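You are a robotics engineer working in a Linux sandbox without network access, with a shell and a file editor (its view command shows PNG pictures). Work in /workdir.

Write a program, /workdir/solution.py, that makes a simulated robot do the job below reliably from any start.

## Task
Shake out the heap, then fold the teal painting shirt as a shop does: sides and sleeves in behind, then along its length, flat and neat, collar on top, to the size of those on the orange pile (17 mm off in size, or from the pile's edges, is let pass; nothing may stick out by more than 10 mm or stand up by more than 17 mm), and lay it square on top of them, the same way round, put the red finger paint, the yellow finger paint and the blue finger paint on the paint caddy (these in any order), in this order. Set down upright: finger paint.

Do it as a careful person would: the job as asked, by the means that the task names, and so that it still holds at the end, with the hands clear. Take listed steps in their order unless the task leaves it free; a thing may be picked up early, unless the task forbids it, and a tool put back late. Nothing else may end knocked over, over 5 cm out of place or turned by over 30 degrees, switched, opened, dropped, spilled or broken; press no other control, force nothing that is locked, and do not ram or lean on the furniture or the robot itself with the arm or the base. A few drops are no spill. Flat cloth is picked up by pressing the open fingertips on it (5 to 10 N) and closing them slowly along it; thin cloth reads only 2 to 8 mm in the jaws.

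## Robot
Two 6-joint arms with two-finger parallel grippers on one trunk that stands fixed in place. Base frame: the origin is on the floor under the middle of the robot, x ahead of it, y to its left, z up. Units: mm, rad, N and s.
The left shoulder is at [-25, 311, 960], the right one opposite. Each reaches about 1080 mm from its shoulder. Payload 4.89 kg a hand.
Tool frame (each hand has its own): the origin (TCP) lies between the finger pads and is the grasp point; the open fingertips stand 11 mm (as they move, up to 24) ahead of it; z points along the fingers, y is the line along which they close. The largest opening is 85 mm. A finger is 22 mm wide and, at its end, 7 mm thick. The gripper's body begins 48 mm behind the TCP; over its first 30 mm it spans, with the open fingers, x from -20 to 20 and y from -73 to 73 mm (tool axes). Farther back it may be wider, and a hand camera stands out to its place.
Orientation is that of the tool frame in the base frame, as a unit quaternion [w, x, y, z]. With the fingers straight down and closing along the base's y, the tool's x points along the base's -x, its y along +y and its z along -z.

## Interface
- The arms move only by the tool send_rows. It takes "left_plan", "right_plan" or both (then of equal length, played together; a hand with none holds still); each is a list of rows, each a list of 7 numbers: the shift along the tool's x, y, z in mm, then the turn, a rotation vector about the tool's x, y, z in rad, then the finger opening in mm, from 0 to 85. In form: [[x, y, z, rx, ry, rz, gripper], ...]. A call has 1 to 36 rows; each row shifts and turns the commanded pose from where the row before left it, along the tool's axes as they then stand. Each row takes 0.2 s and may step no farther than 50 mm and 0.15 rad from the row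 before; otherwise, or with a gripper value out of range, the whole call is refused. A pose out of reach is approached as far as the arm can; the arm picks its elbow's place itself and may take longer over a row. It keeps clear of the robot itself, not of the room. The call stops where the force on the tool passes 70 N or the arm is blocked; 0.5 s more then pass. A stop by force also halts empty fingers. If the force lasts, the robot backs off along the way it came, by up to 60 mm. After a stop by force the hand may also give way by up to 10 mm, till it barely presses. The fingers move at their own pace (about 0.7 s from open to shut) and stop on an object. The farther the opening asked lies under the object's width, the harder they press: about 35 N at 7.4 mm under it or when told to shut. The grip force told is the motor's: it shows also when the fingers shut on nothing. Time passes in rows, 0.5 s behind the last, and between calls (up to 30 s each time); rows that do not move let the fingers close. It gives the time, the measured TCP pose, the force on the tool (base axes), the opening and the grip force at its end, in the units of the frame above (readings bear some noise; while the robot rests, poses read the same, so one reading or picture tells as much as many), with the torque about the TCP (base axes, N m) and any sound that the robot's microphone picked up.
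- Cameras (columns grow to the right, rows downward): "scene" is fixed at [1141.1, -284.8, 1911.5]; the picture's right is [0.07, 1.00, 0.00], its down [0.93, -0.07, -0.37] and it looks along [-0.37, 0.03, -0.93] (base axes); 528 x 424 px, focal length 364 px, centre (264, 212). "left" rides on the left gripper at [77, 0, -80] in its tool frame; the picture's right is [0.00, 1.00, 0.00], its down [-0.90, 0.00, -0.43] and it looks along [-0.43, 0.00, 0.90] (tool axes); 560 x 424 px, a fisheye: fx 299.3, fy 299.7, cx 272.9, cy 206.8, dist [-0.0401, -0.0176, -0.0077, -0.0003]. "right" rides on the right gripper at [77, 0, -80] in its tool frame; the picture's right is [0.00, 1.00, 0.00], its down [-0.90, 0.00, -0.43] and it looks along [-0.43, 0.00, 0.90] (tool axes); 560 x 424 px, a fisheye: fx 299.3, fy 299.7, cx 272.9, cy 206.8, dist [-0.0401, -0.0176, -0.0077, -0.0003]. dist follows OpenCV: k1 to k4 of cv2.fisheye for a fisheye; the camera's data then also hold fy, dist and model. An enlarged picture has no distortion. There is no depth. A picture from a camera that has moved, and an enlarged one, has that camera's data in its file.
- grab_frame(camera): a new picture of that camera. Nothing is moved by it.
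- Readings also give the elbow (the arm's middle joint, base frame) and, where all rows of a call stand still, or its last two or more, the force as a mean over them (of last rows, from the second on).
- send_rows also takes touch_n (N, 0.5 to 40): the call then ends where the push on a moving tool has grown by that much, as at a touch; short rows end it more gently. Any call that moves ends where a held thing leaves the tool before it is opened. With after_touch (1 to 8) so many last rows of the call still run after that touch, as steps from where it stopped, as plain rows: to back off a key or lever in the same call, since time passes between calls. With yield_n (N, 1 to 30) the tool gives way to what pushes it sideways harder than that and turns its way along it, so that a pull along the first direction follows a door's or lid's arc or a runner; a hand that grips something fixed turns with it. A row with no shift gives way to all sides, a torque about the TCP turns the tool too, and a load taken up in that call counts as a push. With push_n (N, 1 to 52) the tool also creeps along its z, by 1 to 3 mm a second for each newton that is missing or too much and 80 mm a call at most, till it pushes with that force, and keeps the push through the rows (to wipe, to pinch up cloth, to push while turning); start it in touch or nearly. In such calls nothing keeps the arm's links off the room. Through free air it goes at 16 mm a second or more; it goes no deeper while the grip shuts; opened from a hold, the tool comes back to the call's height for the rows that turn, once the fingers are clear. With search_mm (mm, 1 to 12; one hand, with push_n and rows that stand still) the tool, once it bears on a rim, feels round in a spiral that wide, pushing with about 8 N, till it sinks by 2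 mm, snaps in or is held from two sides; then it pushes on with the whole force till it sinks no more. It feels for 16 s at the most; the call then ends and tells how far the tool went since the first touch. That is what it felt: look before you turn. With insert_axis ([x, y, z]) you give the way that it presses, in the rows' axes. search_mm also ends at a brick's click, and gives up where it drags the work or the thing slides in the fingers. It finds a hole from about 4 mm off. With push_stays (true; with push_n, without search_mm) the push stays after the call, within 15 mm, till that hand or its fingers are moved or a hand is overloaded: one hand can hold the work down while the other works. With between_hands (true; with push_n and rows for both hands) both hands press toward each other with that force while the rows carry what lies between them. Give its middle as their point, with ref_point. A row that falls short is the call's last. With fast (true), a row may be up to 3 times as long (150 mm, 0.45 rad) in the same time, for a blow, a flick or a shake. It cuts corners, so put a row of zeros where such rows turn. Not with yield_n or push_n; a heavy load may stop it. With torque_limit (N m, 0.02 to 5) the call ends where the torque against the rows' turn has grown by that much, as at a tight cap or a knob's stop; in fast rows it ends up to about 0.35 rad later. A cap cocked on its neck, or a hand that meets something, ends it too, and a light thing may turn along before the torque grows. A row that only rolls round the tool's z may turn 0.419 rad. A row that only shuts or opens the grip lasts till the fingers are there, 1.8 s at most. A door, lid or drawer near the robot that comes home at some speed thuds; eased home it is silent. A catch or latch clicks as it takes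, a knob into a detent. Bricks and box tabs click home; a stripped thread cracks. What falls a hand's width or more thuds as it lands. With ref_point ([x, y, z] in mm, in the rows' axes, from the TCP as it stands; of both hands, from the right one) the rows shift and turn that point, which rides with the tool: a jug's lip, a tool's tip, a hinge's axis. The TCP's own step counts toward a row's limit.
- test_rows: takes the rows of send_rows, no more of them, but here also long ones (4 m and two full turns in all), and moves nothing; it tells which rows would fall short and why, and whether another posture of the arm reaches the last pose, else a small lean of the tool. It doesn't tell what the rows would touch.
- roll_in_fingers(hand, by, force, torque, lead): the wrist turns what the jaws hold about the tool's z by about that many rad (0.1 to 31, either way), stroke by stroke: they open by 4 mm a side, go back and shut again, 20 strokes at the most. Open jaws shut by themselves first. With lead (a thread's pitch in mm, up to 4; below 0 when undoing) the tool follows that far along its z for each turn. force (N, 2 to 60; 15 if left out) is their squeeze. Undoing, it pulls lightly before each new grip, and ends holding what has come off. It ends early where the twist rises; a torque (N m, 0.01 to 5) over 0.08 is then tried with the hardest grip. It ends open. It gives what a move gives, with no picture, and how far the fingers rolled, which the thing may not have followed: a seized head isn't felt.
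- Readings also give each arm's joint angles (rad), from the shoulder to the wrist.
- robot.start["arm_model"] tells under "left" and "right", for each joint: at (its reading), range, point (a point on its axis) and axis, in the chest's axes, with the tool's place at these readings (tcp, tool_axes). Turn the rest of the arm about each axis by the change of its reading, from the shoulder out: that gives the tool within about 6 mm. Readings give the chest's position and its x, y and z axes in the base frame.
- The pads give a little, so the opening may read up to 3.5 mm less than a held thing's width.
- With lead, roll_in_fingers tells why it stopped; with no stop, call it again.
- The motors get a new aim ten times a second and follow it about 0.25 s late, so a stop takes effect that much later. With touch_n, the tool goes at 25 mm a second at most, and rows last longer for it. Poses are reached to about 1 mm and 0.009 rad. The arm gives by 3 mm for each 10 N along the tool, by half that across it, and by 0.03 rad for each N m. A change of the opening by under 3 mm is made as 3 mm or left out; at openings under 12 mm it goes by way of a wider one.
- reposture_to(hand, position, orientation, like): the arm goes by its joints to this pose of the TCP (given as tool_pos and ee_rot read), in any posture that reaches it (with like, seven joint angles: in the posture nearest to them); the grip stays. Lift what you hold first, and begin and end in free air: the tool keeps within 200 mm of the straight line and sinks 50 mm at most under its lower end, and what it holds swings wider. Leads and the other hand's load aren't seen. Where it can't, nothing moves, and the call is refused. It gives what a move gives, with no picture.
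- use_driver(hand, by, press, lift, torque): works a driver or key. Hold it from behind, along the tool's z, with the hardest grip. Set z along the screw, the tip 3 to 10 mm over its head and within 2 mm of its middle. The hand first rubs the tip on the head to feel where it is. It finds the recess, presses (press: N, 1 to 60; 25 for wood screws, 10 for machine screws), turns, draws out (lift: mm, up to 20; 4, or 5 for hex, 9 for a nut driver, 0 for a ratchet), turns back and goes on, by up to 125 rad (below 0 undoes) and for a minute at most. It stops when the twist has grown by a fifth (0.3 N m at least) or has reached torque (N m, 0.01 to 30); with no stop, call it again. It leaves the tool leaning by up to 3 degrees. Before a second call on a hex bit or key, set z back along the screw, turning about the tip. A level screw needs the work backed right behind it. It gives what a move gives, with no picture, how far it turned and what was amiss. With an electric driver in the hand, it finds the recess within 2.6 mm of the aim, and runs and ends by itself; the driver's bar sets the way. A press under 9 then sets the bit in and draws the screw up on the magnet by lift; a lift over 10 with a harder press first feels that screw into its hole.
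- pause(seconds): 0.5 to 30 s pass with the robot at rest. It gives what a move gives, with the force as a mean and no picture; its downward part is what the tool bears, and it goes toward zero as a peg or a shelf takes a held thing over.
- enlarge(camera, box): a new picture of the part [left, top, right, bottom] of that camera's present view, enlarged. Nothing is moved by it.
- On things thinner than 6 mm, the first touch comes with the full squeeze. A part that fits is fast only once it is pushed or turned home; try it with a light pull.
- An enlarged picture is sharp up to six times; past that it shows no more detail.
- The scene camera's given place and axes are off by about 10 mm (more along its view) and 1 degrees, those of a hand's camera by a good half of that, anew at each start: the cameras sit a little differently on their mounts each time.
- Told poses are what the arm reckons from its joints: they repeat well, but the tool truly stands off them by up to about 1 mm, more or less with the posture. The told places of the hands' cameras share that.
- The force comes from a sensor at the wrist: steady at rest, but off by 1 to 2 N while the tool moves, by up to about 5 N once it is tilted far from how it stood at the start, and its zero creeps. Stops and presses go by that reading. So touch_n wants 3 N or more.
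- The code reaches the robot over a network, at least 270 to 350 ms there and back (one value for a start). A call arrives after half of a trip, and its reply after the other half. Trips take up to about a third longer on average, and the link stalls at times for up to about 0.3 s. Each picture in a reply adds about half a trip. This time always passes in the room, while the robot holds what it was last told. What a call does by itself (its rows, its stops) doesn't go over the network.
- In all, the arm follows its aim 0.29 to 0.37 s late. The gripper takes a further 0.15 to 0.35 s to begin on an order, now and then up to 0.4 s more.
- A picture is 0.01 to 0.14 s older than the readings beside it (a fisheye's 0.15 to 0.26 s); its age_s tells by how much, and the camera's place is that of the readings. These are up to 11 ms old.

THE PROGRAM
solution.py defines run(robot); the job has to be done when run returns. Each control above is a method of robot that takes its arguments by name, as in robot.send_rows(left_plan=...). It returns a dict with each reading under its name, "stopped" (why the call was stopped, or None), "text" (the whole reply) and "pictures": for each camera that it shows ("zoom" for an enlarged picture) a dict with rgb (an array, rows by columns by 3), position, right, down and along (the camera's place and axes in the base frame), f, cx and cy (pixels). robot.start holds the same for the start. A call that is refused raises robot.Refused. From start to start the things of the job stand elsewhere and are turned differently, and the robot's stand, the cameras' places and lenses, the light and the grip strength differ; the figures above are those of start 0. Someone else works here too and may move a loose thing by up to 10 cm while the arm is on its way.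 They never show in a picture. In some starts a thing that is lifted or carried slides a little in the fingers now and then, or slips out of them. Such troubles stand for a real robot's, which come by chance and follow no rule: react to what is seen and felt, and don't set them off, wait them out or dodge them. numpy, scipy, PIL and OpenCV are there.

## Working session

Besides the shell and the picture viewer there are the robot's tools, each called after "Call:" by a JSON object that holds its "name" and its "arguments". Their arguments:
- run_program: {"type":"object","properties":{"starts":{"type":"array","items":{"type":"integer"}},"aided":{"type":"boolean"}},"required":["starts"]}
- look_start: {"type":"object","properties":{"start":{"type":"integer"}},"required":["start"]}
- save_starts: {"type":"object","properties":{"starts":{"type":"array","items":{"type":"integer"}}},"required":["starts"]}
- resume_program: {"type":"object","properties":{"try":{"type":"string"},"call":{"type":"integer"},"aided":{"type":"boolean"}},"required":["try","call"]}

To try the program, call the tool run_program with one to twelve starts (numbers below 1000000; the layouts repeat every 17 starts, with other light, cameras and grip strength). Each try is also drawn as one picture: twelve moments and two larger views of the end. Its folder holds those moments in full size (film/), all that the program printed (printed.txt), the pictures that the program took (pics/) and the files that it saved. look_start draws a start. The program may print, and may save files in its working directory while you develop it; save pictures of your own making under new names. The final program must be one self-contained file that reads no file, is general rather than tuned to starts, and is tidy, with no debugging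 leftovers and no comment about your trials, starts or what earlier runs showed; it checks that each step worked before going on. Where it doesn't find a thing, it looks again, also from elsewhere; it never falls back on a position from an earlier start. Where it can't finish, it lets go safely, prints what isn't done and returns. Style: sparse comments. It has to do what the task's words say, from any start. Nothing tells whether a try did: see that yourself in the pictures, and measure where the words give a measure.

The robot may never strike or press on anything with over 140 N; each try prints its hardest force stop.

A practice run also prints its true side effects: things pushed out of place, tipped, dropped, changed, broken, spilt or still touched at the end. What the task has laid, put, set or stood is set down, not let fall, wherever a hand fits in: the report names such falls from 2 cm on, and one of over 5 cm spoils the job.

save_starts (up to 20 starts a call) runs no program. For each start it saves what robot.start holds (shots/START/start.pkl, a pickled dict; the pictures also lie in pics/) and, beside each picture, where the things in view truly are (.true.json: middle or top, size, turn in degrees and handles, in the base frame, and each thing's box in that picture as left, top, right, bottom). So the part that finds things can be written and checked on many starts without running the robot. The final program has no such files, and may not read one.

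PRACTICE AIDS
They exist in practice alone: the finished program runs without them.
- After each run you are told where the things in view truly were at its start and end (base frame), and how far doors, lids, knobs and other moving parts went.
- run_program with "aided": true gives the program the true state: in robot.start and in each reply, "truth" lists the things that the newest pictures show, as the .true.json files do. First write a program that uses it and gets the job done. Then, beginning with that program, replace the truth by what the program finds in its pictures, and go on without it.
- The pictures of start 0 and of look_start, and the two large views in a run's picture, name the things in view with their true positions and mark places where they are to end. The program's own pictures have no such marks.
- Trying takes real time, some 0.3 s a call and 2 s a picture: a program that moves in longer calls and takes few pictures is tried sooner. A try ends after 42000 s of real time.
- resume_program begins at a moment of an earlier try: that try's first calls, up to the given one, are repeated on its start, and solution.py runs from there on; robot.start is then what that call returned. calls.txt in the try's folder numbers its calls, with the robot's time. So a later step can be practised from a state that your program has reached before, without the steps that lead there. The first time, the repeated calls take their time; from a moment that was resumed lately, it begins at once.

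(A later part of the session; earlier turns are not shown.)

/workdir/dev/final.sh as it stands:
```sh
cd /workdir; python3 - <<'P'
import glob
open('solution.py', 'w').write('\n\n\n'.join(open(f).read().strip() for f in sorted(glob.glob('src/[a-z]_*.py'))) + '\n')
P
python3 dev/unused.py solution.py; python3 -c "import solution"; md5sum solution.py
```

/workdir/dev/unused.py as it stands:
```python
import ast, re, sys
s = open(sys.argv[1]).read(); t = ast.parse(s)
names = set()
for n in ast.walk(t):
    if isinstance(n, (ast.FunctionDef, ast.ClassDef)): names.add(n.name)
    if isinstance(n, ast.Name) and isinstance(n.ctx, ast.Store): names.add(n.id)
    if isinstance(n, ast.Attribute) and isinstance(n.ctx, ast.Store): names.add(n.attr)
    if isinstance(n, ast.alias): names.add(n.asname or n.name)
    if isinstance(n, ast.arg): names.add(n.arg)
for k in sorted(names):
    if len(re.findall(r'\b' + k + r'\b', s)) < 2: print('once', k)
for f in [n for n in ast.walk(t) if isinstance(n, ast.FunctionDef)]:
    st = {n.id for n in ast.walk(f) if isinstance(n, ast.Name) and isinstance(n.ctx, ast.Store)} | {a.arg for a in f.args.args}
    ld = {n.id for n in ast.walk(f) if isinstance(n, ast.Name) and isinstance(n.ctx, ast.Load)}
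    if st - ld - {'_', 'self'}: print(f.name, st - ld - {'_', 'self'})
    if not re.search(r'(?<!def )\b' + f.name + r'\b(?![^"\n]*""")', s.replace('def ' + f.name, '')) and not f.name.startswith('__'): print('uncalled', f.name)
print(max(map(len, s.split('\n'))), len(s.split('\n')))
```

```bash
cd /workdir && cat src/e_hands.py src/f_shirt.py
```

```text
# ---------------------------------------------------------------- handling cloth

BODY = np.array([[x, y, -48] for x in (-22, 22) for y in (-60, 60)] + [[0, 0, -20]]
                + [[x, y, -110] for x in (-42, 42) for y in (-42, 42)]
                + [[x, y, z] for x in (60, 98) for y in (-20, 20) for z in (-65, -105)])


def hold(middle, az, span, rows=0, pitch=0.0, splay=0.0, rise=0.0, yaws=(-90, 90)):
    """Two hands side by side, facing az, reached after some rows; rise lifts the left one."""
    return np.array([*middle, az, span, pitch, splay, rise, *rad(yaws), rows], float)


def lean_to_reach(hand, P, R, margin=30, easing=0.3):
    """The least lean of the tool, to or from its shoulder, that lets the fingertips reach P."""
    axis = np.cross(heading(outward(hand, P)), UP)
    folded = joints(hand, P - 20 * R[:, 2], R)[0][3] > 2.45
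    best = -np.inf, R
    for degrees in range(86):
        S = turn(axis * rad(-degrees if folded else degrees)) @ R
        q, left = joints(hand, P - 20 * S[:, 2], S)
        if q[3] < 2.45 if folded else left > margin - easing * degrees:
            return S
        best = max(best, (left, S), key=lambda item: item[0])
    return best[1]


class Hands:
    """Moves of one or both hands with cloth."""

    def __init__(self, rig, table):
        self.rig, self.table, self.go, self.paths = rig, table, rig.go, rig.paths

    def headroom(self, p, R):
        points = p + BODY @ R.T
        return (points[:, 2] - self.table.floor(points)).min() - 4

    def pose(self, key, hand):
        az, span, pitch, splay, rise = key[3:8]
        P = key[:3] + heading(az + np.pi / 2) * SIDE[hand] * span / 2 + UP * rise * (hand == "left")
        P[2] = max(P[2], self.table.floor(P[None])[0] + 2)
        yaw = key[8 + HANDS.index(hand)]
        R = rz(az) @ turn([0, -pitch, 0]) @ turn([-splay * SIDE[hand], 0, 0]) @ aim(yaw)
        twist = az + yaw - outward(hand, P)
        R = lean_to_reach(hand, P, R @ rz(twist - np.clip(twist, -2.8, 2.8)))
        p = P - 20 * R[:, 2]
        return p + UP * max(0.0, -self.headroom(p, R)), R

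    def held(self, az, **options):
        """The present hold, facing about az."""
        A, B = (p + 20 * R[:, 2] for p, R in (self.rig.told[hand] for hand in HANDS))
        return hold(at((A + B) / 2, B[2]), az + wrap(azimuth(B - A) + np.pi / 2 - az),
                    np.linalg.norm((A - B)[:2]), rise=A[2] - B[2], **options)

    def rigid(self, az):
        """The present hold, and poses for holds that keep the hands as they stand to each other; span adds to theirs."""
        held = {hand: (p + 20 * R[:, 2], R) for hand, (p, R) in self.rig.told.items()}
        centre = (held["left"][0] + held["right"][0]) / 2

        def pose(key, hand, lean=True):
            offset = rz(key[3] - az) @ (held[hand][0] - centre)
            P = key[:3] + offset + unit(offset) * key[4] / 2
            R = rz(key[3]) @ turn([0, -key[5], 0]) @ turn([-key[6] * SIDE[hand], 0, 0]) @ rz(-az) @ held[hand][1]
            if lean and joints(hand, P - 20 * R[:, 2], R)[1] < 2:
                R = lean_to_reach(hand, P, R, 3, 0)
            return P - 20 * R[:, 2], R

        return hold(centre, az, 0), pose

    def carry(self, keys, calm=1, pose=None):
        """Paths through holds. Averaging over one swing of the cloth (calm rows) leaves it hanging still."""
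        pose = pose or self.pose
        rows = [a + (b - a) * u for a, b in zip(keys, keys[1:]) for u in np.arange(1, b[-1] + 1) / b[-1]]
        rows = np.array([keys[0]] * (calm - 1) + rows + [keys[-1]] * (calm - 1))
        paths = self.paths()
        for path in paths:
            odd = turn_of(path.R @ pose(keys[0], path.hand)[1].T)
            for i in range(len(rows) - calm + 1):
                p, R = pose(rows[i:i + calm].mean(0), path.hand)
                S = turn(odd * max(0.0, 1 - (i + 1) / 8)) @ R
                path.add(p + 20 * (R[:, 2] - S[:, 2]), S)
        return paths

    def stances(self, hand, P, z, az, lean=0):
        """Tool orientations for a pinch with the jaws across az, the nearest to a lean (degrees) first."""
        found = []
        for off in range(-60, 61, 5):
            if abs(az + rad(off) - outward(hand, P)) > 2.95:
                continue
            for tilt in range(-50, 66, 5):
                R = aim(az + rad(off), rad(tilt))
                p = touching(P, R, z)
                if min(spare(hand, p, R), spare(hand, p + 45 * UP, R)) > 7 and self.headroom(p, R) > 0:
                    found.append((abs(off) + 0.4 * abs(tilt - lean) + (tilt - lean) ** 2 / 400, R))
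        if not found:
            raise Trouble("the shirt is out of reach")
        return sorted(found, key=lambda item: item[0])

    def pair_stance(self, points, z, yaws, leans):
        """Orientations for a pinch with both hands that keep the arms apart."""
        left, right = (self.stances(hand, P, z, yaw, lean) for hand, P, yaw, lean in zip(HANDS, points, yaws, leans))
        pairs = sorted(((a + b, A, B) for a, A in left[:150] for b, B in right[:10]), key=lambda item: item[0])
        rooms = []
        for _, A, B in pairs:
            a, b = touching(points[0], A, z), touching(points[1], B, z)
            rooms.append(min(elbow_room((a + [0, y, 40], A), (b, B)) for y in (0, 60, 120)))
            if rooms[-1] > 8:
                break
        return pairs[np.argmax(rooms)][1:]

    def hover(self, spots, z, openings):
        paths = {}
        for hand in sorted(spots, reverse=True):
            (P, R), path, opening = spots[hand], self.rig.path(hand), openings[HANDS.index(hand)]
            over = touching(P, R, z + 40)
            if "right" in paths and P[1] < spots["right"][0][1] + 100:
                aside = over + [0, 170, 0]
                path.to(aside + UP * max(0.0, 15 - self.headroom(aside, R)), R, opening)
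                path.wait(len(paths["right"].rows) - len(path.rows) - 3)
            else:
                path.to(over + 45 * UP, R, opening)
            paths[hand] = path.to(over, R, opening)
        self.go(*paths.values())

    def pinch(self, spots, z, openings, least, push=9.5):
        """Presses the fingertips on the cloth and shuts them, again and harder where they catch too little."""
        rig = self.rig
        self.hover(spots, z, openings)
        free, wide = {hand: rig.force(hand)[2] for hand in spots}, dict(rig.grip)
        self.go(*(rig.path(hand).to(touching(P, R, z + 12), rows=2).to(touching(P, R, z, wide[hand]), rows=3).wait(2)
                  for hand, (P, R) in spots.items()))
        hands = list(spots)
        for attempt in range(3):
            # The fingertips advance as they shut, so the hand gives way.
            back = {hand: (fingertips(30) - fingertips(wide[hand])) * rig.told[hand][1][:, 2] for hand in hands}
            if attempt:
                self.go(*(rig.path(hand).by(back[hand], grip=wide[hand]).wait(3) for hand in hands))
            missing = {hand: np.clip(push + 1.5 * attempt - rig.force(hand)[2] + free[hand], -10, 8) for hand in hands}
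            if max(abs(n) for n in missing.values()) > 1:
                self.go(*(rig.path(hand).by(-UP * n / 2.3).wait(1) for hand, n in missing.items()))
            if halfway := [rig.path(hand).jaws(wide[hand] / 2 + 15).jaws(30, 3, -0.6 * back[hand]).by(-0.4 * back[hand], rows=2)
                           for hand in hands if wide[hand] > 40]:
                self.go(*halfway)
            rig.play(*(rig.path(hand).to(grip=0) for hand in hands))
            hands = [hand for hand in hands if rig.opening(hand) < least]
            if not hands:
                break
        return self.holding(spots)

    def pinch_both(self, points, yaws, openings, least, z=TABLE - 2.5, leans=(0, 0)):
        return self.pinch(dict(zip(HANDS, zip(points, self.pair_stance(points, z, yaws, leans)))), z, openings, least)

    def tauten(self, most):
        """Moves the right hand away from the left one until the cloth between them pulls."""
        away = unit(self.rig.told["right"][0] - self.rig.told["left"][0])
        self.rig.play(self.rig.path("right").by(most * away, step=3.5), touch_n=3.5)

    def holding(self, hands=HANDS):
        return min(self.rig.opening(hand) for hand in hands) >= 0.8

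    def check_hold(self, hands=HANDS):
        if not self.holding(hands):
            raise Trouble("the shirt slipped from the fingers")

    def release(self, paths, opening, retreat, withdraw=0.0):
        """Opens the fingers at the end of the paths, draws them out of the cloth and clears the view."""
        for path in paths:
            path.jaws(opening, 1).wait(4)
            for shift in (retreat - withdraw * path.R[:, 2], 60 * UP):
                P = path.p + 20 * path.R[:, 2] + shift
                R = lean_to_reach(path.hand, P, path.R)
                path.to(P - 20 * R[:, 2], R, rows=2)
        self.table.clear_view(paths)

    def let_go(self):
        """Brings what is still held down on the table, opens the fingers and takes the hands clear."""
        rig, table = self.rig, self.table
        held = [hand for hand in HANDS if rig.grip[hand] in (0, POT_GRIP) and self.holding([hand])]
        if held:
            hand, other = held[0], HANDS[held[0] == "left"]
            rig.play(rig.path(other).to(grip=50).by(70 * UP).to([430, 480 * SIDE[other], 1100], DOWN))
            p = rig.told[hand][0]
            if p[2] > CARRY + 20:
                P = np.array([table.edge + 190, table.right - 170, TABLE + 40])
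                R = lean_to_reach(hand, P, aim(outward(hand, P)))
                rig.play(rig.path(hand).to(at(P, 1050), lean_to_reach(hand, at(P, 1050), R), step=25).to(at(P, CARRY), R, step=25))
            rig.play(rig.path(hand).to(at(rig.told[hand][0], TABLE + 30), step=10), touch_n=4)
        for hand in HANDS:
            if rig.told[hand][0][2] < 900:
                rig.play(rig.path(hand).to(grip=max(52, rig.grip[hand])).by(100 * UP, step=20))


# ---------------------------------------------------------------- the shirt

WIDTH, NECK, FOLD_LINE, HEM_INSET = 325.0, 110.0, 89.0, 50.0
HOOK = np.array([580.0, 20.0, 1340.0])


class Shirt:
    """Shakes the shirt out, folds it and lays it on the pile."""

    def __init__(self, rig, table):
        self.rig, self.table, self.hands = rig, table, Hands(rig, table)
        self.go, self.carry, self.along = rig.go, self.hands.carry, None

    def look(self, least):
        """The shirt on the free part of the table, which must reach at least so far along x and y."""
        for half in ([260, 350], [330, 480]):
            picture, grid = self.table.look([self.table.edge + 190, self.table.right - 170], half)
            mask = shirt_mask(picture, grid)
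            if mask is not None and (np.ptp(outline(mask, grid), axis=0)[:2] > least).all():
                return mask, grid
        raise Trouble("the shirt does not lie as it should")

    def take(self, pinch):
        """Looks and pinches anew while a hand comes up empty."""
        for _ in range(3):
            if pinch():
                return
            self.hands.release(self.rig.paths(), 45, 20 * UP)
        raise Trouble("the shirt could not be picked up")

    def find_heap(self):
        grid = Map([820, 150], [280, 600], TABLE + 20, 2.0)
        for _ in range(2):
            mask = shirt_mask(self.rig.picture("scene"), grid)
            if mask is not None:
                return at(grid.place(middle(mask)), TABLE)
            self.table.stand_back()
        raise Trouble("the teal shirt was not found")

    def pinch_cuff(self):
        """A cuff lies open at the heap's right end."""
        rig, heap = self.rig, self.find_heap()
        picture, grid = self.table.look(heap, 220, TABLE + 2)
        R = aim(rad(20), rad(10))
        self.go(rig.path("left").to(viewing(heap + [20, -50, 0], R, 300), R, 85).wait(2), self.scan_path(62))
        mask = footprint([picture, rig.picture("left")], grid)
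        if mask is None:
            return False
        rim = outline(mask, grid)
        corner = rim[np.argmax(rim @ heading(rad(-72)))]
        inward = unit(grid.place(middle(mask)) - corner)
        P = corner + 19 * inward
        R = self.hands.stances("left", P, TABLE, azimuth(inward) - np.pi / 2)[0][1]
        return self.hands.pinch({"left": (P, R)}, TABLE - 1, [32], 2.0, 7)

    def hang(self, path):
        self.go(calmed(path.to(HOOK, aim(rad(20), rad(15)), step=30), 6).wait(4))
        self.hands.check_hold(["left"])

    def hang_by_cuff(self):
        self.take(self.pinch_cuff)
        p, R = self.rig.told["left"]
        above, az = at(p + 20 * R[:, 2], 1000) - [20, 0, 0], azimuth(R[:, 1]) - np.pi / 2
        path = self.rig.path("left").to(above, lean_to_reach("left", above, aim(az)))
        self.hang(path.to([660, 180, 1260], aim(az, rad(20)), step=40))

    def scan_path(self, degrees):
        R = aim(rad(degrees), rad(60))
        return self.rig.path("right").to(viewing(HOOK - 480 * UP, R, 290, (-0.43, 0, 0.9)), R, 85).wait(2)

    def find_free_cuff(self, twist):
        """Two ends hang lowest: a corner of the hem, and the free cuff, which lies about twist round from the hand."""
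        pictures = []
        for degrees in (62, 88, 114, 140):
            self.go(self.scan_path(degrees))
            pictures.append(self.rig.picture("right"))
        p, R = self.rig.told["left"]
        ends = hanging_ends(pictures, p - 480 * UP)
        if ends is None:
            raise Trouble("the shirt does not hang from the hand")
        gap = ends[0] - ends[1]
        return ends if np.cos(azimuth(gap) - azimuth(-R[:, 0]) - twist) + gap[2] / 30 > 0 else ends[::-1]

    def take_free_cuff(self, twist):
        rig = self.rig
        for _ in range(4):
            cuff, hem = self.find_free_cuff(twist)
            for az in sorted(rad(np.arange(50, 141, 5)), key=lambda az: abs(wrap(az - azimuth(hem - cuff)))):
                R = aim(az, rad(65))
                p = cuff + 20 * UP - 8 * R[:, 2]
                if min(spare("right", p - back * R[:, 2], R) for back in (0, 55, 110)) > 10:
                    break
            self.go(rig.path("right").to(p - 110 * R[:, 2], R, 78).to(p, step=30))
            rig.play(rig.path("right").to(grip=0))
            if rig.opening("right") > 2:
                break
            self.go(rig.path("right").jaws(78).to(p - 110 * R[:, 2]))
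        self.hands.check_hold()

    def shake_and_spread(self):
        """Holding both cuffs, draws the shirt over the table's edge; takes it back and tells so if it does not lie open."""
        rig, edge, y = self.rig, self.table.edge, max(self.table.right - 185, -375)

        def over(x, height, rows):
            return hold([edge + x, y, TABLE + height], 0, 410, rows, yaws=(80, 90))

        paths = rig.paths()
        for path in paths:
            path.to(*self.hands.pose(over(-70, 380, 0), path.hand), rows=20)
        self.go(*(calmed(path, 3) for path in paths))
        shake = [over(-70, height, 1) for height in (380, 440, 440, 330, 330, 440, 440, 330, 330, 380, 380)]
        self.go(*self.carry(shake), fast=True)
        self.hands.check_hold(["left"])
        keys = [shake[-1], over(-70, 380, 2), over(-60, 130, 7), over(290, 170, 11), over(325, 50, 4)]
        self.go(*self.carry(keys))
        body = rig.picture("scene").sample(Map([edge + 140, y], [28, 132], TABLE + 4, 4.0).points)
        if self.hands.holding() and is_wood(body).mean() < 0.1:
            return True
        self.go(*self.carry([keys[-1], over(180, 300, 8), over(-70, 440, 10)], 3))
        return False

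    def shake_out(self):
        """The shirt then lies face down, hem near."""
        self.hang_by_cuff()
        # Once it has been spread, the shirt hangs turned further round.
        for twist in rad([-75, -135, -135, -165]):
            self.take_free_cuff(twist)
            if self.shake_and_spread():
                return self.hands.release(self.rig.paths(), 40, [0, 0, 30])
            self.go(self.rig.path("right").jaws(78).wait(3).by([0, -60, 40]))
            self.hang(self.rig.path("left").by([0, 110, 90], step=30))
        raise Trouble("the shirt does not come open")

    def pinch_hem(self):
        rim = outline(*self.look([230, 340]))
        a, b = (rim[np.argmax(rim @ [-1, 0.8 * side, 0])] for side in (1, -1))
        v = unit(a - b)
        u = np.cross(v, UP)
        return self.hands.pinch_both([a + 14 * (u - v), b + 14 * (u + v)], azimuth(u) + rad([-90, 90]), (32, 32), 2.7)

    def turn_over(self):
        """By the corners of the hem: the shirt then lies face up, collar near, with a pleat across it."""
        edge = self.table.edge
        self.take(self.pinch_hem)
        start = self.hands.held(0)
        span, y = start[4] + 6, max(self.table.right - 180, -330 + 0.9 * (edge - 590))

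        def over(x, height, rows):
            return hold([edge + x, y, TABLE + height], 0, span, rows)

        keys = [start, hold(start[:3] + [20, 0, 60], start[3], span, 2), over(90, 290, 6), over(40, 470, 5), over(18, 445, 2)]
        self.go(*self.carry(keys, 5))
        self.hands.check_hold()
        keys = [keys[-1], over(42, 418, 2), over(88, 385, 3), over(160, 310, 4), over(235, 235, 3), over(145, 160, 5),
                over(295, 30, 7), over(322, 8, 2)]
        self.hands.release(self.carry(keys), 40, [15, 0, 0], 35)

    def pinch_fold_line(self):
        """The right fold line, at the shoulder and near the hem."""
        mask, grid = self.look([230, 320])
        rim, centre = outline(mask, grid), grid.place(middle(mask))
        hem, v = side_of(mask, grid, centre, heading(-np.pi / 2), -110, 110)
        u = np.cross(UP, v)
        side = crossing(mask, grid, hem - 55 * u, v)[1] + 55 * u
        left, right = (rim[np.argmax(rim @ (-u + 0.25 * sign * v))] for sign in (-1, 1))
        across, yaws = unit(unit(right - left) + v), [azimuth(u)] * 2

        def points(line):
            shoulder = crossing(mask, grid, right + (line - NECK / 2) * across, np.cross(UP, across))[0]
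            return shoulder + 14 * u, side - (WIDTH / 2 - FOLD_LINE) * v - HEM_INSET * u

        # A leaning hand draws the collar toward the fold as it straightens.
        lean = np.linalg.norm(self.hands.pair_stance(points(FOLD_LINE), TABLE, yaws, (0, 0))[0][:2, 2])
        return self.hands.pinch_both(points(FOLD_LINE - 6 + 20 * lean), yaws, (32, 42), 3.0)

    def fold_sides(self):
        """Lifts the shirt by one fold line, so that this side drops behind, and lays it down over the other side."""
        table, span, yaws = self.table, 363.0 - HEM_INSET, (-90, -90)
        self.take(self.pinch_fold_line)
        x, y = table.rim[table.rim[:, 0] < table.edge + 220, :2].T
        y = (y + 0.7 * np.maximum(0, x - table.edge - 173)).min(initial=table.right + 60) - 46
        # The collar may come to lie on the pile's corner where the left hand would not reach the strip's middle otherwise.
        y += np.clip(600 - np.sqrt(990 ** 2 - table.edge ** 2) - y, 0, 40)

        def over(x, height, rows, pitch=0.0):
            return hold([table.edge + x, y - span / 2, TABLE + height], 0, span, rows, pitch, yaws=yaws)

        start = self.hands.held(np.pi / 2, yaws=yaws)
        keys = [start, hold(start[:3] + [0, 10, 50], start[3] - 0.22, start[4], 2, splay=0.15, yaws=yaws),
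                hold([table.edge + 135, y - 110, TABLE + 200], 0.6, span - 25, 7, yaws=yaws), over(-50, 370, 8)]
        self.go(*self.carry(keys, 5))
        self.hands.tauten(52)
        self.hands.check_hold()
        span = self.hands.held(0)[4] - 3
        keys = [over(-50, 370, 0), over(-45, 200, 6), over(179, 198, 10), over(159, 163, 3, 0.4), over(141, 118, 4, 0.9),
                over(123, 74, 4, 1.3), over(98, 52, 3, 1.3), over(45, 42, 4, 1.15), over(18, 16, 3, 0.95)]
        self.hands.release(self.carry(keys), 22, [-20, 0, 20])

    def pinch_middle(self):
        table = self.table
        mask, grid = self.look([130, 360])
        table.find_pile()
        centre = grid.place(middle(mask))
        sides = [side_of(mask, grid, centre, heading(sign * np.pi / 2), -150, 150) for sign in (1, -1)]
        u = unit(sides[0][1] - sides[1][1])
        # The halves tend to part sideways, the more the further left the strip lies; a slanted fold makes up for it.
        self.along = rz(-0.052 - table.right / 8000) @ u
        v = np.cross(self.along, UP)
        a, b = crossing(mask, grid, centre + (((outline(mask, grid) - centre) @ u).max() - FOLDED[0] - 1) * u, v)
        if np.linalg.norm(a - b) > FOLDED[1] + 45:
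            raise Trouble("the sides did not stay folded in")
        # The right hand reaches a far pile better if it pinches leaning the way it will have to stretch.
        leans = (25, -35) if table.reach_left() < 0 else (20, -20)
        return self.hands.pinch_both([(a + b) / 2 + side * 39 * v for side in (-1, 1)], [azimuth(v)] * 2, (54, 54), 4.8, TABLE, leans)

    def lay_on_pile(self, lift, pose, aside, splay):
        """Lifts the doubled strip and lays it down collar first, that much aside; gives the holds that lift it again."""
        table = self.table

        def over(x, height, rows, pitch):
            place = table.pile + rz(table.facing) @ [x, aside * min(1, (height - 14) / 180), 8 + height]
            return hold(place, table.facing, 3, rows, pitch, splay)

        def reach(x, pitch):
            return min(spare(hand, *pose(over(x, 231, 0, pitch), hand, False)) for hand in HANDS)

        choices = [(x, pitch) for x in range(104, 8, -4) for pitch in (0.3, 0.5, 0.7, 0.9, 1.1, 1.3)]
        ahead, pitch = max(choices, key=lambda choice: min(2, reach(*choice)))
        # What the hands cannot reach is made up by swinging the hanging ends forward as they come down.
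        short = 104 - ahead
        toss = 0.9 * short + short ** 3 / 6600
        swing, back = min(toss, 88), np.clip((toss - 88) / 0.7, 0, 88)
        keys = lift + [over(ahead - swing + back - 15, 258, 9, pitch), over(ahead - swing + back, 239, 2, pitch)]
        self.go(*(path.wait(2) for path in self.carry(keys, 4, pose)))
        self.hands.check_hold()
        keys = [keys[-1], over(ahead - swing, 237, 2, pitch), over(ahead, 231, 2, pitch), over(ahead - 3, 92 + ahead, 1, pitch),
                over(-15, 109, max(3, ahead // 17), max(0.7, pitch)), over(-77, 40, 4, 1.0), over(-100, 14, 3, 1.0)]
        self.go(*(path.wait(1) for path in self.carry(keys, 1, pose)), fast=short > 0)
        return [keys[-1], over(-77, 50, 2, 1.0), over(-15, 125, 4, max(0.7, pitch)), over(ahead - 20, 225, 5, pitch)]

    def on_pile(self):
        """The shirt's outline in the pile's axes."""
        table = self.table
        picture, grid = table.look(table.pile, 220, PILE_TOP + 24)
        mask = shirt_mask(picture, grid)
        if mask is None:
            raise Trouble("the shirt is not on the pile")
        return ((outline(opened(mask, 4), grid) - table.pile) @ rz(table.facing))[:, :2]

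    def fold_onto_pile(self):
        """Lifts the strip by its middle, so that it hangs doubled, and lays it on the pile."""
        self.take(self.pinch_middle)
        start, pose = self.hands.rigid(azimuth(self.along))
        # The collar drifts right under a stretched right arm and on a pile that is turned to the left.
        aside = 1 + 12 * min(self.table.facing, 0.2) - max(0, self.table.reach_left()) / 32
        # Turning the hands toward each other keeps the hanging sides closed; too much of it pleats them.
        splay = 0.05
        lift = [start, hold(start[:3] + [0, 15, 60], start[3] - 0.05, 3, 2),
                hold(start[:3] + [10, 75, 220], start[3] - 0.35, 3, 5, 0, splay), hold(start[:3] + [40, 170, 300], 0.4, 3, 7, 0.15, splay)]
        lift = self.lay_on_pile(lift, pose, aside, splay)
        rim = self.on_pile()
        shoulders = rim[np.abs(rim[:, 0] - 65) < 20, 1]
        left, right = shoulders.max(initial=0), shoulders.min(initial=0)
        skew, wide = np.clip([(left + right) / 2, left - right - FOLDED[1]], -20, 20)
        off = max(abs(skew) + abs(wide) / 2, FOLDED[0] / 2 - rim[:, 0].max())
        # Laying it again widens it, which helps only where it lies too narrow or off the pile's edges.
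        if wide < -9 or off > max(16, wide + 6):
            self.lay_on_pile(lift, pose, aside - 1.2 * skew, splay + (wide + 6) / 600)
        self.hands.release(self.rig.paths(), 20, -34 * heading(self.table.facing) + 18 * UP)

    def check_on_pile(self):
        rim = self.on_pile()
        size, off = np.ptp(rim, axis=0), np.abs(np.abs([rim.min(0), rim.max(0)]) - FOLDED / 2).max()
        print(f"The folded shirt measures {size[0]:.0f} x {size[1]:.0f} mm and lies within {off:.0f} mm of the pile's edges.")
        if off > 50:
            raise Trouble("the shirt does not lie square on the pile")
        if max(off, *np.abs(size - FOLDED)) > 17:
            print("That is not as neat as was asked.")
```

```bash
cd /workdir && bash dev/final.sh && rm -rf old/src_057 && cp -r src old/src_057 && cp solution.py old/final_057.py
```

```text
uncalled run
139 1530
43df91ba96cc1bc3176d6e1d2a3f53c2  solution.py
```

Call:
{"name": "run_program", "arguments": {"starts": [578,579,580,581,582,583,584,585,586,587,588,589]}}

```text
start 578: the program ran to its end; ended at 312 s after 121 calls; force stops 0; side effects: none; picture: runs/057_start578/film.png
truly, at the start (base frame, mm): teal painting shirt middle [737.0, 237.0, 772.0], its own corners (two of the hem, then the upper outer ends) [[652.0, 223.0, 742.0], [729.0, 241.0, 741.0], [783.0, 137.0, 741.0], [681.0, 311.0, 741.0]], the middle of its top edge [826.0, 207.0, 742.0], 21% lying open; finger paint middle [767.0, -667.0, 772.0], turned -73.0 degrees; paint caddy middle [957.0, -681.0, 761.0], turned 20.0 degrees; finger paint middle [787.0, -749.0, 772.0], turned -73.0 degrees; finger paint middle [666.0, -760.0, 769.0], turned -111.0 degrees; folded painting shirt middle [891.0, -37.0, 771.0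], turned -90.0 degrees; folded painting shirt middle [902.0, -45.0, 750.0], turned -92.0 degrees
truly, at the end (base frame, mm): teal painting shirt middle [884.0, -37.0, 798.0], its own corners (two of the hem, then the upper outer ends) [[929.0, 8.0, 805.0], [963.0, -76.0, 796.0], [934.0, 1.0, 807.0], [931.0, -83.0, 806.0]], the middle of its top edge [991.0, -24.0, 783.0], 26% lying open; finger paint middle [978.0, -648.0, 777.0], turned -63.0 degrees; paint caddy middle [957.0, -681.0, 761.0], turned 20.0 degrees; finger paint middle [942.0, -719.0, 777.0], turned -65.0 degrees; finger paint middle [999.0, -700.0, 777.0], turned -96.0 degrees; paint board middle [817.0, -695.0, 743.0], turned -73.0 degrees; folded painting shirt middle [891.0, -37.0, 771.0], turned -90.0 degrees
The folded shirt measures 230 x 192 mm and lies within 5 mm of the pile's edges.
All steps are done.

start 579: the program ran to its end; ended at 332 s after 127 calls; force stops 0; side effects: none; picture: runs/057_start579/film.png
truly, at the start (base frame, mm): teal painting shirt middle [866.0, 495.0, 772.0], its own corners (two of the hem, then the upper outer ends) [[781.0, 479.0, 742.0], [858.0, 499.0, 741.0], [914.0, 396.0, 741.0], [809.0, 568.0, 741.0]], the middle of its top edge [956.0, 467.0, 742.0], 20% lying open; finger paint middle [833.0, -443.0, 772.0], turned -97.0 degrees; paint caddy middle [1002.0, -512.0, 761.0], turned -17.0 degrees; finger paint middle [825.0, -535.0, 772.0], turned -80.0 degrees; finger paint middle [757.0, -474.0, 772.0], turned -97.0 degrees; folded painting shirt middle [926.0, 199.0, 771.0], turned -89.0 degrees; folded painting shirt middle [937.0, 191.0, 750.0], turned -92.0 degrees; paint board middle [868.0, -489.0, 743.0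], turned -97.0 degrees
truly, at the end (base frame, mm): teal painting shirt middle [921.0, 203.0, 798.0], its own corners (two of the hem, then the upper outer ends) [[984.0, 245.0, 802.0], [991.0, 154.0, 803.0], [989.0, 244.0, 807.0], [990.0, 170.0, 810.0]], the middle of its top edge [1024.0, 212.0, 785.0], 27% lying open; finger paint middle [987.0, -477.0, 777.0], turned -91.0 degrees; paint caddy middle [1002.0, -512.0, 761.0], turned -17.0 degrees; finger paint middle [1024.0, -543.0, 777.0], turned -77.0 degrees; finger paint middle [1039.0, -495.0, 777.0], turned -95.0 degrees; paint board middle [868.0, -489.0, 743.0], turned -97.0 degrees; folded painting shirt middle [926.0, 199.0, 771.0], turned -89.0 degrees; folded painting shirt middle [937.0, 191.0, 750.0], turned -92.0 degrees
The folded shirt measures 219 x 193 mm and lies within 11 mm of the pile's edges.
All steps are done.

start 580: the program ran to its end; ended at 306 s after 117 calls; force stops 0; side effects: none; picture: runs/057_start580/film.png
truly, at the start (base frame, mm): teal painting shirt middle [747.0, 443.0, 772.0], its own corners (two of the hem, then the upper outer ends) [[660.0, 436.0, 742.0], [739.0, 448.0, 741.0], [785.0, 340.0, 741.0], [697.0, 522.0, 741.0]], the middle of its top edge [833.0, 407.0, 742.0], 21% lying open; finger paint middle [770.0, -502.0, 772.0], turned -99.0 degrees; paint caddy middle [947.0, -587.0, 761.0], turned -26.0 degrees; finger paint middle [768.0, -584.0, 772.0], turned 72.0 degrees; finger paint middle [692.0, -531.0, 772.0], turned -99.0 degrees
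truly, at the end (base frame, mm): teal painting shirt middle [902.0, 177.0, 797.0], its own corners (two of the hem, then the upper outer ends) [[992.0, 221.0, 798.0], [994.0, 154.0, 800.0], [945.0, 207.0, 804.0], [942.0, 141.0, 805.0]], the middle of its top edge [1002.0, 203.0, 791.0], 26% lying open; finger paint middle [941.0, -550.0, 778.0], turned -107.0 degrees; paint caddy middle [949.0, -588.0, 761.0], turned -26.0 degrees; finger paint middle [969.0, -625.0, 775.0], turned 80.0 degrees; finger paint middle [992.0, -575.0, 774.0], turned -153.0 degrees; paint board middle [803.0, -550.0, 743.0], turned -99.0 degrees
The folded shirt measures 225 x 184 mm and lies within 8 mm of the pile's edges.
All steps are done.

start 581: the program ran to its end; ended at 323 s after 128 calls; force stops 0; side effects: paint tub red was dropped, not set down; finger paint was let fall 7 cm into its place; picture: runs/057_start581/film.png
truly, at the start (base frame, mm): teal painting shirt middle [861.0, 192.0, 772.0], its own corners (two of the hem, then the upper outer ends) [[777.0, 173.0, 742.0], [853.0, 195.0, 741.0], [914.0, 95.0, 741.0], [801.0, 263.0, 741.0]], the middle of its top edge [952.0, 168.0, 742.0], 20% lying open; finger paint middle [779.0, -731.0, 772.0], turned -67.0 degrees; paint caddy middle [933.0, -715.0, 761.0], turned 94.0 degrees; finger paint middle [807.0, -811.0, 772.0], turned -67.0 degrees; finger paint middle [726.0, -816.0, 772.0], turned 31.0 degrees
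truly, at the end (base frame, mm): teal painting shirt middle [895.0, -94.0, 797.0], its own corners (two of the hem, then the upper outer ends) [[993.0, -43.0, 801.0], [985.0, -131.0, 789.0], [946.0, -82.0, 804.0], [934.0, -145.0, 799.0]], the middle of its top edge [999.0, -109.0, 783.0], 26% lying open; finger paint middle [961.0, -684.0, 777.0], turned -52.0 degrees; paint caddy middle [933.0, -715.0, 761.0], turned 94.0 degrees; finger paint middle [908.0, -745.0, 777.0], turned -137.0 degrees; finger paint middle [964.0, -741.0, 777.0], turned -14.0 degrees; paint board middle [833.0, -754.0, 743.0], turned -67.0 degrees; folded painting shirt middle [897.0, -95.0, 771.0], turned -98.0 degrees; folded painting shirt middle [907.0, -111.0, 750.0], turned -101.0 degrees
The folded shirt measures 228 x 181 mm and lies within 4 mm of the pile's edges.
All steps are done.

start 582: the program ran to its end; ended at 290 s after 115 calls; force stops 0; side effects: none; picture: runs/057_start582/film.png
truly, at the start (base frame, mm): teal painting shirt middle [735.0, 435.0, 772.0], its own corners (two of the hem, then the upper outer ends) [[650.0, 420.0, 742.0], [727.0, 438.0, 741.0], [783.0, 335.0, 741.0], [678.0, 509.0, 741.0]], the middle of its top edge [824.0, 406.0, 742.0], 21% lying open; finger paint middle [741.0, -501.0, 772.0], turned -84.0 degrees; paint caddy middle [944.0, -533.0, 760.0], turned 70.0 degrees; finger paint middle [744.0, -585.0, 772.0], turned -84.0 degrees; finger paint middle [673.0, -548.0, 772.0], turned -84.0 degrees; folded painting shirt middle [924.0, 181.0, 771.0], turned -81.0 degrees; folded painting shirt middle [938.0, 180.0, 750.0], turned -84.0 degrees
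truly, at the end (base frame, mm): teal painting shirt middle [917.0, 183.0, 797.0], its own corners (two of the hem, then the upper outer ends) [[981.0, 264.0, 808.0], [998.0, 187.0, 796.0], [968.0, 236.0, 807.0], [971.0, 140.0, 808.0]], the middle of its top edge [1011.0, 207.0, 786.0], 26% lying open; finger paint middle [983.0, -515.0, 774.0], turned -93.0 degrees; paint caddy middle [944.0, -533.0, 760.0], turned 70.0 degrees; finger paint middle [929.0, -498.0, 777.0], turned -69.0 degrees; finger paint middle [964.0, -571.0, 775.0], turned -71.0 degrees; paint board middle [785.0, -539.0, 743.0], turned -84.0 degrees
The folded shirt measures 224 x 189 mm and lies within 6 mm of the pile's edges.
All steps are done.

start 583: the program ran to its end; ended at 335 s after 128 calls; force stops 0; side effects: none; picture: runs/057_start583/film.png
truly, at the start (base frame, mm): teal painting shirt middle [789.0, 138.0, 772.0], its own corners (two of the hem, then the upper outer ends) [[702.0, 131.0, 742.0], [781.0, 143.0, 741.0], [828.0, 35.0, 741.0], [738.0, 217.0, 741.0]], the middle of its top edge [876.0, 103.0, 742.0], 21% lying open; finger paint middle [776.0, -796.0, 772.0], turned -80.0 degrees; paint caddy middle [929.0, -868.0, 761.0], turned -69.0 degrees; finger paint middle [773.0, -866.0, 772.0], turned -163.0 degrees; finger paint middle [595.0, -793.0, 759.0], turned 88.0 degrees; folded painting shirt middle [837.0, -130.0, 771.0], turned -61.0 degrees; folded painting shirt middle [849.0, -136.0, 750.0], turned -64.0 degrees
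truly, at the end (base frame, mm): teal painting shirt middle [833.0, -131.0, 796.0], its own corners (two of the hem, then the upper outer ends) [[879.0, -66.0, 800.0], [912.0, -117.0, 790.0], [877.0, -69.0, 802.0], [908.0, -104.0, 796.0]], the middle of its top edge [930.0, -79.0, 783.0], 28% lying open; finger paint middle [948.0, -833.0, 777.0], turned -74.0 degrees; paint caddy middle [929.0, -868.0, 761.0], turned -69.0 degrees; finger paint middle [921.0, -905.0, 777.0], turned 138.0 degrees; finger paint middle [964.0, -885.0, 777.0], turned -87.0 degrees; paint board middle [796.0, -838.0, 743.0], turned -97.0 degrees; folded painting shirt middle [837.0, -131.0, 771.0], turned -62.0 degrees; folded painting shirt middle [849.0, -136.0, 750.0], turned -64.0 degrees
The folded shirt measures 232 x 205 mm and lies within 10 mm of the pile's edges.
All steps are done.

start 584: the program ran to its end; ended at 298 s after 114 calls; force stops 0; side effects: none; picture: runs/057_start584/film.png
truly, at the start (base frame, mm): teal painting shirt middle [748.0, 143.0, 772.0], its own corners (two of the hem, then the upper outer ends) [[663.0, 130.0, 742.0], [740.0, 147.0, 741.0], [793.0, 42.0, 741.0], [694.0, 218.0, 741.0]], the middle of its top edge [837.0, 112.0, 742.0], 20% lying open; finger paint middle [736.0, -816.0, 772.0], turned -80.0 degrees; paint caddy middle [917.0, -851.0, 761.0], turned 50.0 degrees; finger paint middle [746.0, -899.0, 772.0], turned -80.0 degrees; finger paint middle [643.0, -857.0, 772.0], turned -31.0 degrees
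truly, at the end (base frame, mm): teal painting shirt middle [892.0, -111.0, 798.0], its own corners (two of the hem, then the upper outer ends) [[943.0, -67.0, 802.0], [983.0, -114.0, 789.0], [938.0, -52.0, 801.0], [962.0, -134.0, 801.0]], the middle of its top edge [998.0, -96.0, 783.0], 27% lying open; finger paint middle [921.0, -891.0, 777.0], turned -78.0 degrees; paint caddy middle [917.0, -852.0, 761.0], turned 50.0 degrees; finger paint middle [916.0, -813.0, 777.0], turned -37.0 degrees; finger paint middle [956.0, -849.0, 777.0], turned -16.0 degrees; paint board middle [783.0, -850.0, 743.0], turned -80.0 degrees; folded painting shirt middle [898.0, -111.0, 771.0], turned -79.0 degrees
The folded shirt measures 232 x 200 mm and lies within 6 mm of the pile's edges.
All steps are done.

start 585: the program ran to its end; ended at 301 s after 114 calls; force stops 0; side effects: none; picture: runs/057_start585/film.png
truly, at the start (base frame, mm): teal painting shirt middle [791.0, 491.0, 772.0], its own corners (two of the hem, then the upper outer ends) [[707.0, 469.0, 742.0], [783.0, 494.0, 741.0], [847.0, 396.0, 741.0], [728.0, 560.0, 741.0]], the middle of its top edge [883.0, 470.0, 742.0], 20% lying open; finger paint middle [820.0, -420.0, 772.0], turned 118.0 degrees; paint caddy middle [992.0, -460.0, 761.0], turned -66.0 degrees; finger paint middle [828.0, -525.0, 772.0], turned 102.0 degrees; finger paint middle [718.0, -490.0, 772.0], turned 100.0 degrees
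truly, at the end (base frame, mm): teal painting shirt middle [895.0, 201.0, 798.0], its own corners (two of the hem, then the upper outer ends) [[963.0, 254.0, 802.0], [981.0, 197.0, 787.0], [933.0, 260.0, 808.0], [966.0, 167.0, 810.0]], the middle of its top edge [990.0, 223.0, 786.0], 25% lying open; finger paint middle [1006.0, -423.0, 777.0], turned 122.0 degrees; paint caddy middle [992.0, -459.0, 761.0], turned -66.0 degrees; finger paint middle [976.0, -497.0, 777.0], turned 98.0 degrees; finger paint middle [1022.0, -472.0, 777.0], turned 84.0 degrees; paint board middle [861.0, -464.0, 743.0], turned -75.0 degrees; folded painting shirt middle [901.0, 204.0, 771.0], turned -76.0 degrees; folded painting shirt middle [914.0, 205.0, 750.0], turned -78.0 degrees
The folded shirt measures 226 x 185 mm and lies within 7 mm of the pile's edges.
All steps are done.

start 586: the program ran to its end; ended at 327 s after 119 calls; force stops 0; side effects: none; picture: runs/057_start586/film.png
truly, at the start (base frame, mm): teal painting shirt middle [802.0, 238.0, 772.0], its own corners (two of the hem, then the upper outer ends) [[716.0, 232.0, 742.0], [794.0, 243.0, 741.0], [839.0, 135.0, 741.0], [753.0, 318.0, 741.0]], the middle of its top edge [888.0, 201.0, 742.0], 21% lying open; finger paint middle [736.0, -733.0, 772.0], turned -7.0 degrees; paint caddy middle [873.0, -754.0, 761.0], turned -126.0 degrees; finger paint middle [725.0, -792.0, 772.0], turned -92.0 degrees; finger paint middle [649.0, -728.0, 772.0], turned 156.0 degrees
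truly, at the end (base frame, mm): teal painting shirt middle [859.0, -9.0, 796.0], its own corners (two of the hem, then the upper outer ends) [[951.0, 10.0, 813.0], [944.0, -66.0, 799.0], [905.0, -4.0, 791.0], [889.0, -53.0, 798.0]], the middle of its top edge [957.0, -34.0, 795.0], 26% lying open; finger paint middle [834.0, -762.0, 777.0], turned -3.0 degrees; paint caddy middle [873.0, -754.0, 761.0], turned -126.0 degrees; finger paint middle [912.0, -747.0, 777.0], turned -134.0 degrees; finger paint middle [880.0, -793.0, 777.0], turned 161.0 degrees; paint board middle [771.0, -752.0, 743.0], turned -92.0 degrees; folded painting shirt middle [868.0, -12.0, 771.0], turned -103.0 degrees; folded painting shirt middle [877.0, -25.0, 750.0], turned -105.0 degrees
The folded shirt measures 224 x 189 mm and lies within 7 mm of the pile's edges.
All steps are done.

start 587: the program ran to its end; ended at 301 s after 121 calls; force stops 0; side effects: none; picture: runs/057_start587/film.png
truly, at the start (base frame, mm): teal painting shirt middle [815.0, 247.0, 772.0], its own corners (two of the hem, then the upper outer ends) [[731.0, 228.0, 742.0], [807.0, 250.0, 741.0], [868.0, 149.0, 741.0], [755.0, 318.0, 741.0]], the middle of its top edge [906.0, 222.0, 742.0], 20% lying open; finger paint middle [768.0, -658.0, 772.0], turned -9.0 degrees; paint caddy middle [871.0, -707.0, 761.0], turned -87.0 degrees; finger paint middle [748.0, -755.0, 772.0], turned -87.0 degrees; finger paint middle [679.0, -714.0, 772.0], turned -87.0 degrees
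truly, at the end (base frame, mm): teal painting shirt middle [912.0, -20.0, 796.0], its own corners (two of the hem, then the upper outer ends) [[991.0, -10.0, 802.0], [985.0, -69.0, 796.0], [985.0, -14.0, 803.0], [957.0, -77.0, 801.0]], the middle of its top edge [1013.0, -59.0, 783.0], 27% lying open; finger paint middle [846.0, -739.0, 777.0], turned -3.0 degrees; paint caddy middle [871.0, -707.0, 761.0], turned -87.0 degrees; finger paint middle [899.0, -678.0, 777.0], turned -103.0 degrees; finger paint middle [902.0, -737.0, 777.0], turned -76.0 degrees; paint board middle [791.0, -711.0, 743.0], turned -87.0 degrees
The folded shirt measures 232 x 196 mm and lies within 6 mm of the pile's edges.
All steps are done.

start 588: the program ran to its end; ended at 293 s after 115 calls; force stops 0; side effects: none; picture: runs/057_start588/film.png
truly, at the start (base frame, mm): teal painting shirt middle [850.0, 389.0, 772.0], its own corners (two of the hem, then the upper outer ends) [[765.0, 371.0, 742.0], [841.0, 392.0, 741.0], [901.0, 291.0, 741.0], [790.0, 461.0, 741.0]], the middle of its top edge [940.0, 363.0, 742.0], 21% lying open; finger paint middle [819.0, -537.0, 772.0], turned -110.0 degrees; paint caddy middle [911.0, -600.0, 761.0], turned -121.0 degrees; finger paint middle [786.0, -614.0, 772.0], turned -110.0 degrees; finger paint middle [699.0, -552.0, 772.0], turned 154.0 degrees; folded painting shirt middle [899.0, 123.0, 771.0], turned -99.0 degrees; folded painting shirt middle [907.0, 108.0, 750.0], turned -102.0 degrees
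truly, at the end (base frame, mm): teal painting shirt middle [897.0, 124.0, 798.0], its own corners (two of the hem, then the upper outer ends) [[954.0, 149.0, 809.0], [971.0, 82.0, 793.0], [964.0, 153.0, 807.0], [945.0, 74.0, 808.0]], the middle of its top edge [1004.0, 121.0, 789.0], 27% lying open; finger paint middle [874.0, -610.0, 777.0], turned -110.0 degrees; paint caddy middle [911.0, -600.0, 761.0], turned -121.0 degrees; finger paint middle [920.0, -642.0, 777.0], turned -127.0 degrees; finger paint middle [949.0, -587.0, 777.0], turned 153.0 degrees; paint board middle [843.0, -590.0, 743.0], turned -110.0 degrees; folded painting shirt middle [899.0, 122.0, 771.0], turned -99.0 degrees; folded painting shirt middle [908.0, 108.0, 750.0], turned -102.0 degrees
The folded shirt measures 229 x 193 mm and lies within 4 mm of the pile's edges.
All steps are done.

start 589: the program ran to its end; ended at 328 s after 123 calls; force stops 0; side effects: none; picture: runs/057_start589/film.png
truly, at the start (base frame, mm): teal painting shirt middle [817.0, 239.0, 772.0], its own corners (two of the hem, then the upper outer ends) [[734.0, 215.0, 742.0], [808.0, 242.0, 741.0], [875.0, 145.0, 741.0], [752.0, 306.0, 741.0]], the middle of its top edge [909.0, 220.0, 742.0], 20% lying open; finger paint middle [752.0, -688.0, 772.0], turned -82.0 degrees; paint caddy middle [954.0, -719.0, 761.0], turned -12.0 degrees; finger paint middle [780.0, -766.0, 772.0], turned 47.0 degrees; finger paint middle [606.0, -757.0, 760.0], turned -91.0 degrees; folded painting shirt middle [837.0, -50.0, 771.0], turned -105.0 degrees; folded painting shirt middle [844.0, -62.0, 750.0], turned -107.0 degrees
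truly, at the end (base frame, mm): teal painting shirt middle [834.0, -51.0, 797.0], its own corners (two of the hem, then the upper outer ends) [[908.0, -45.0, 807.0], [885.0, -125.0, 801.0], [915.0, -47.0, 806.0], [873.0, -96.0, 814.0]], the middle of its top edge [942.0, -50.0, 783.0], 28% lying open; finger paint middle [990.0, -698.0, 774.0], turned -77.0 degrees; paint caddy middle [954.0, -719.0, 761.0], turned -12.0 degrees; finger paint middle [924.0, -740.0, 779.0], turned 57.0 degrees; finger paint middle [986.0, -752.0, 775.0], turned -13.0 degrees; paint board middle [798.0, -724.0, 743.0], turned -82.0 degrees; folded painting shirt middle [836.0, -50.0, 771.0], turned -105.0 degrees; folded painting shirt middle [844.0, -62.0, 750.0], turned -107.0 degrees
The folded shirt measures 231 x 200 mm and lies within 10 mm of the pile's edges.
All steps are done.
```

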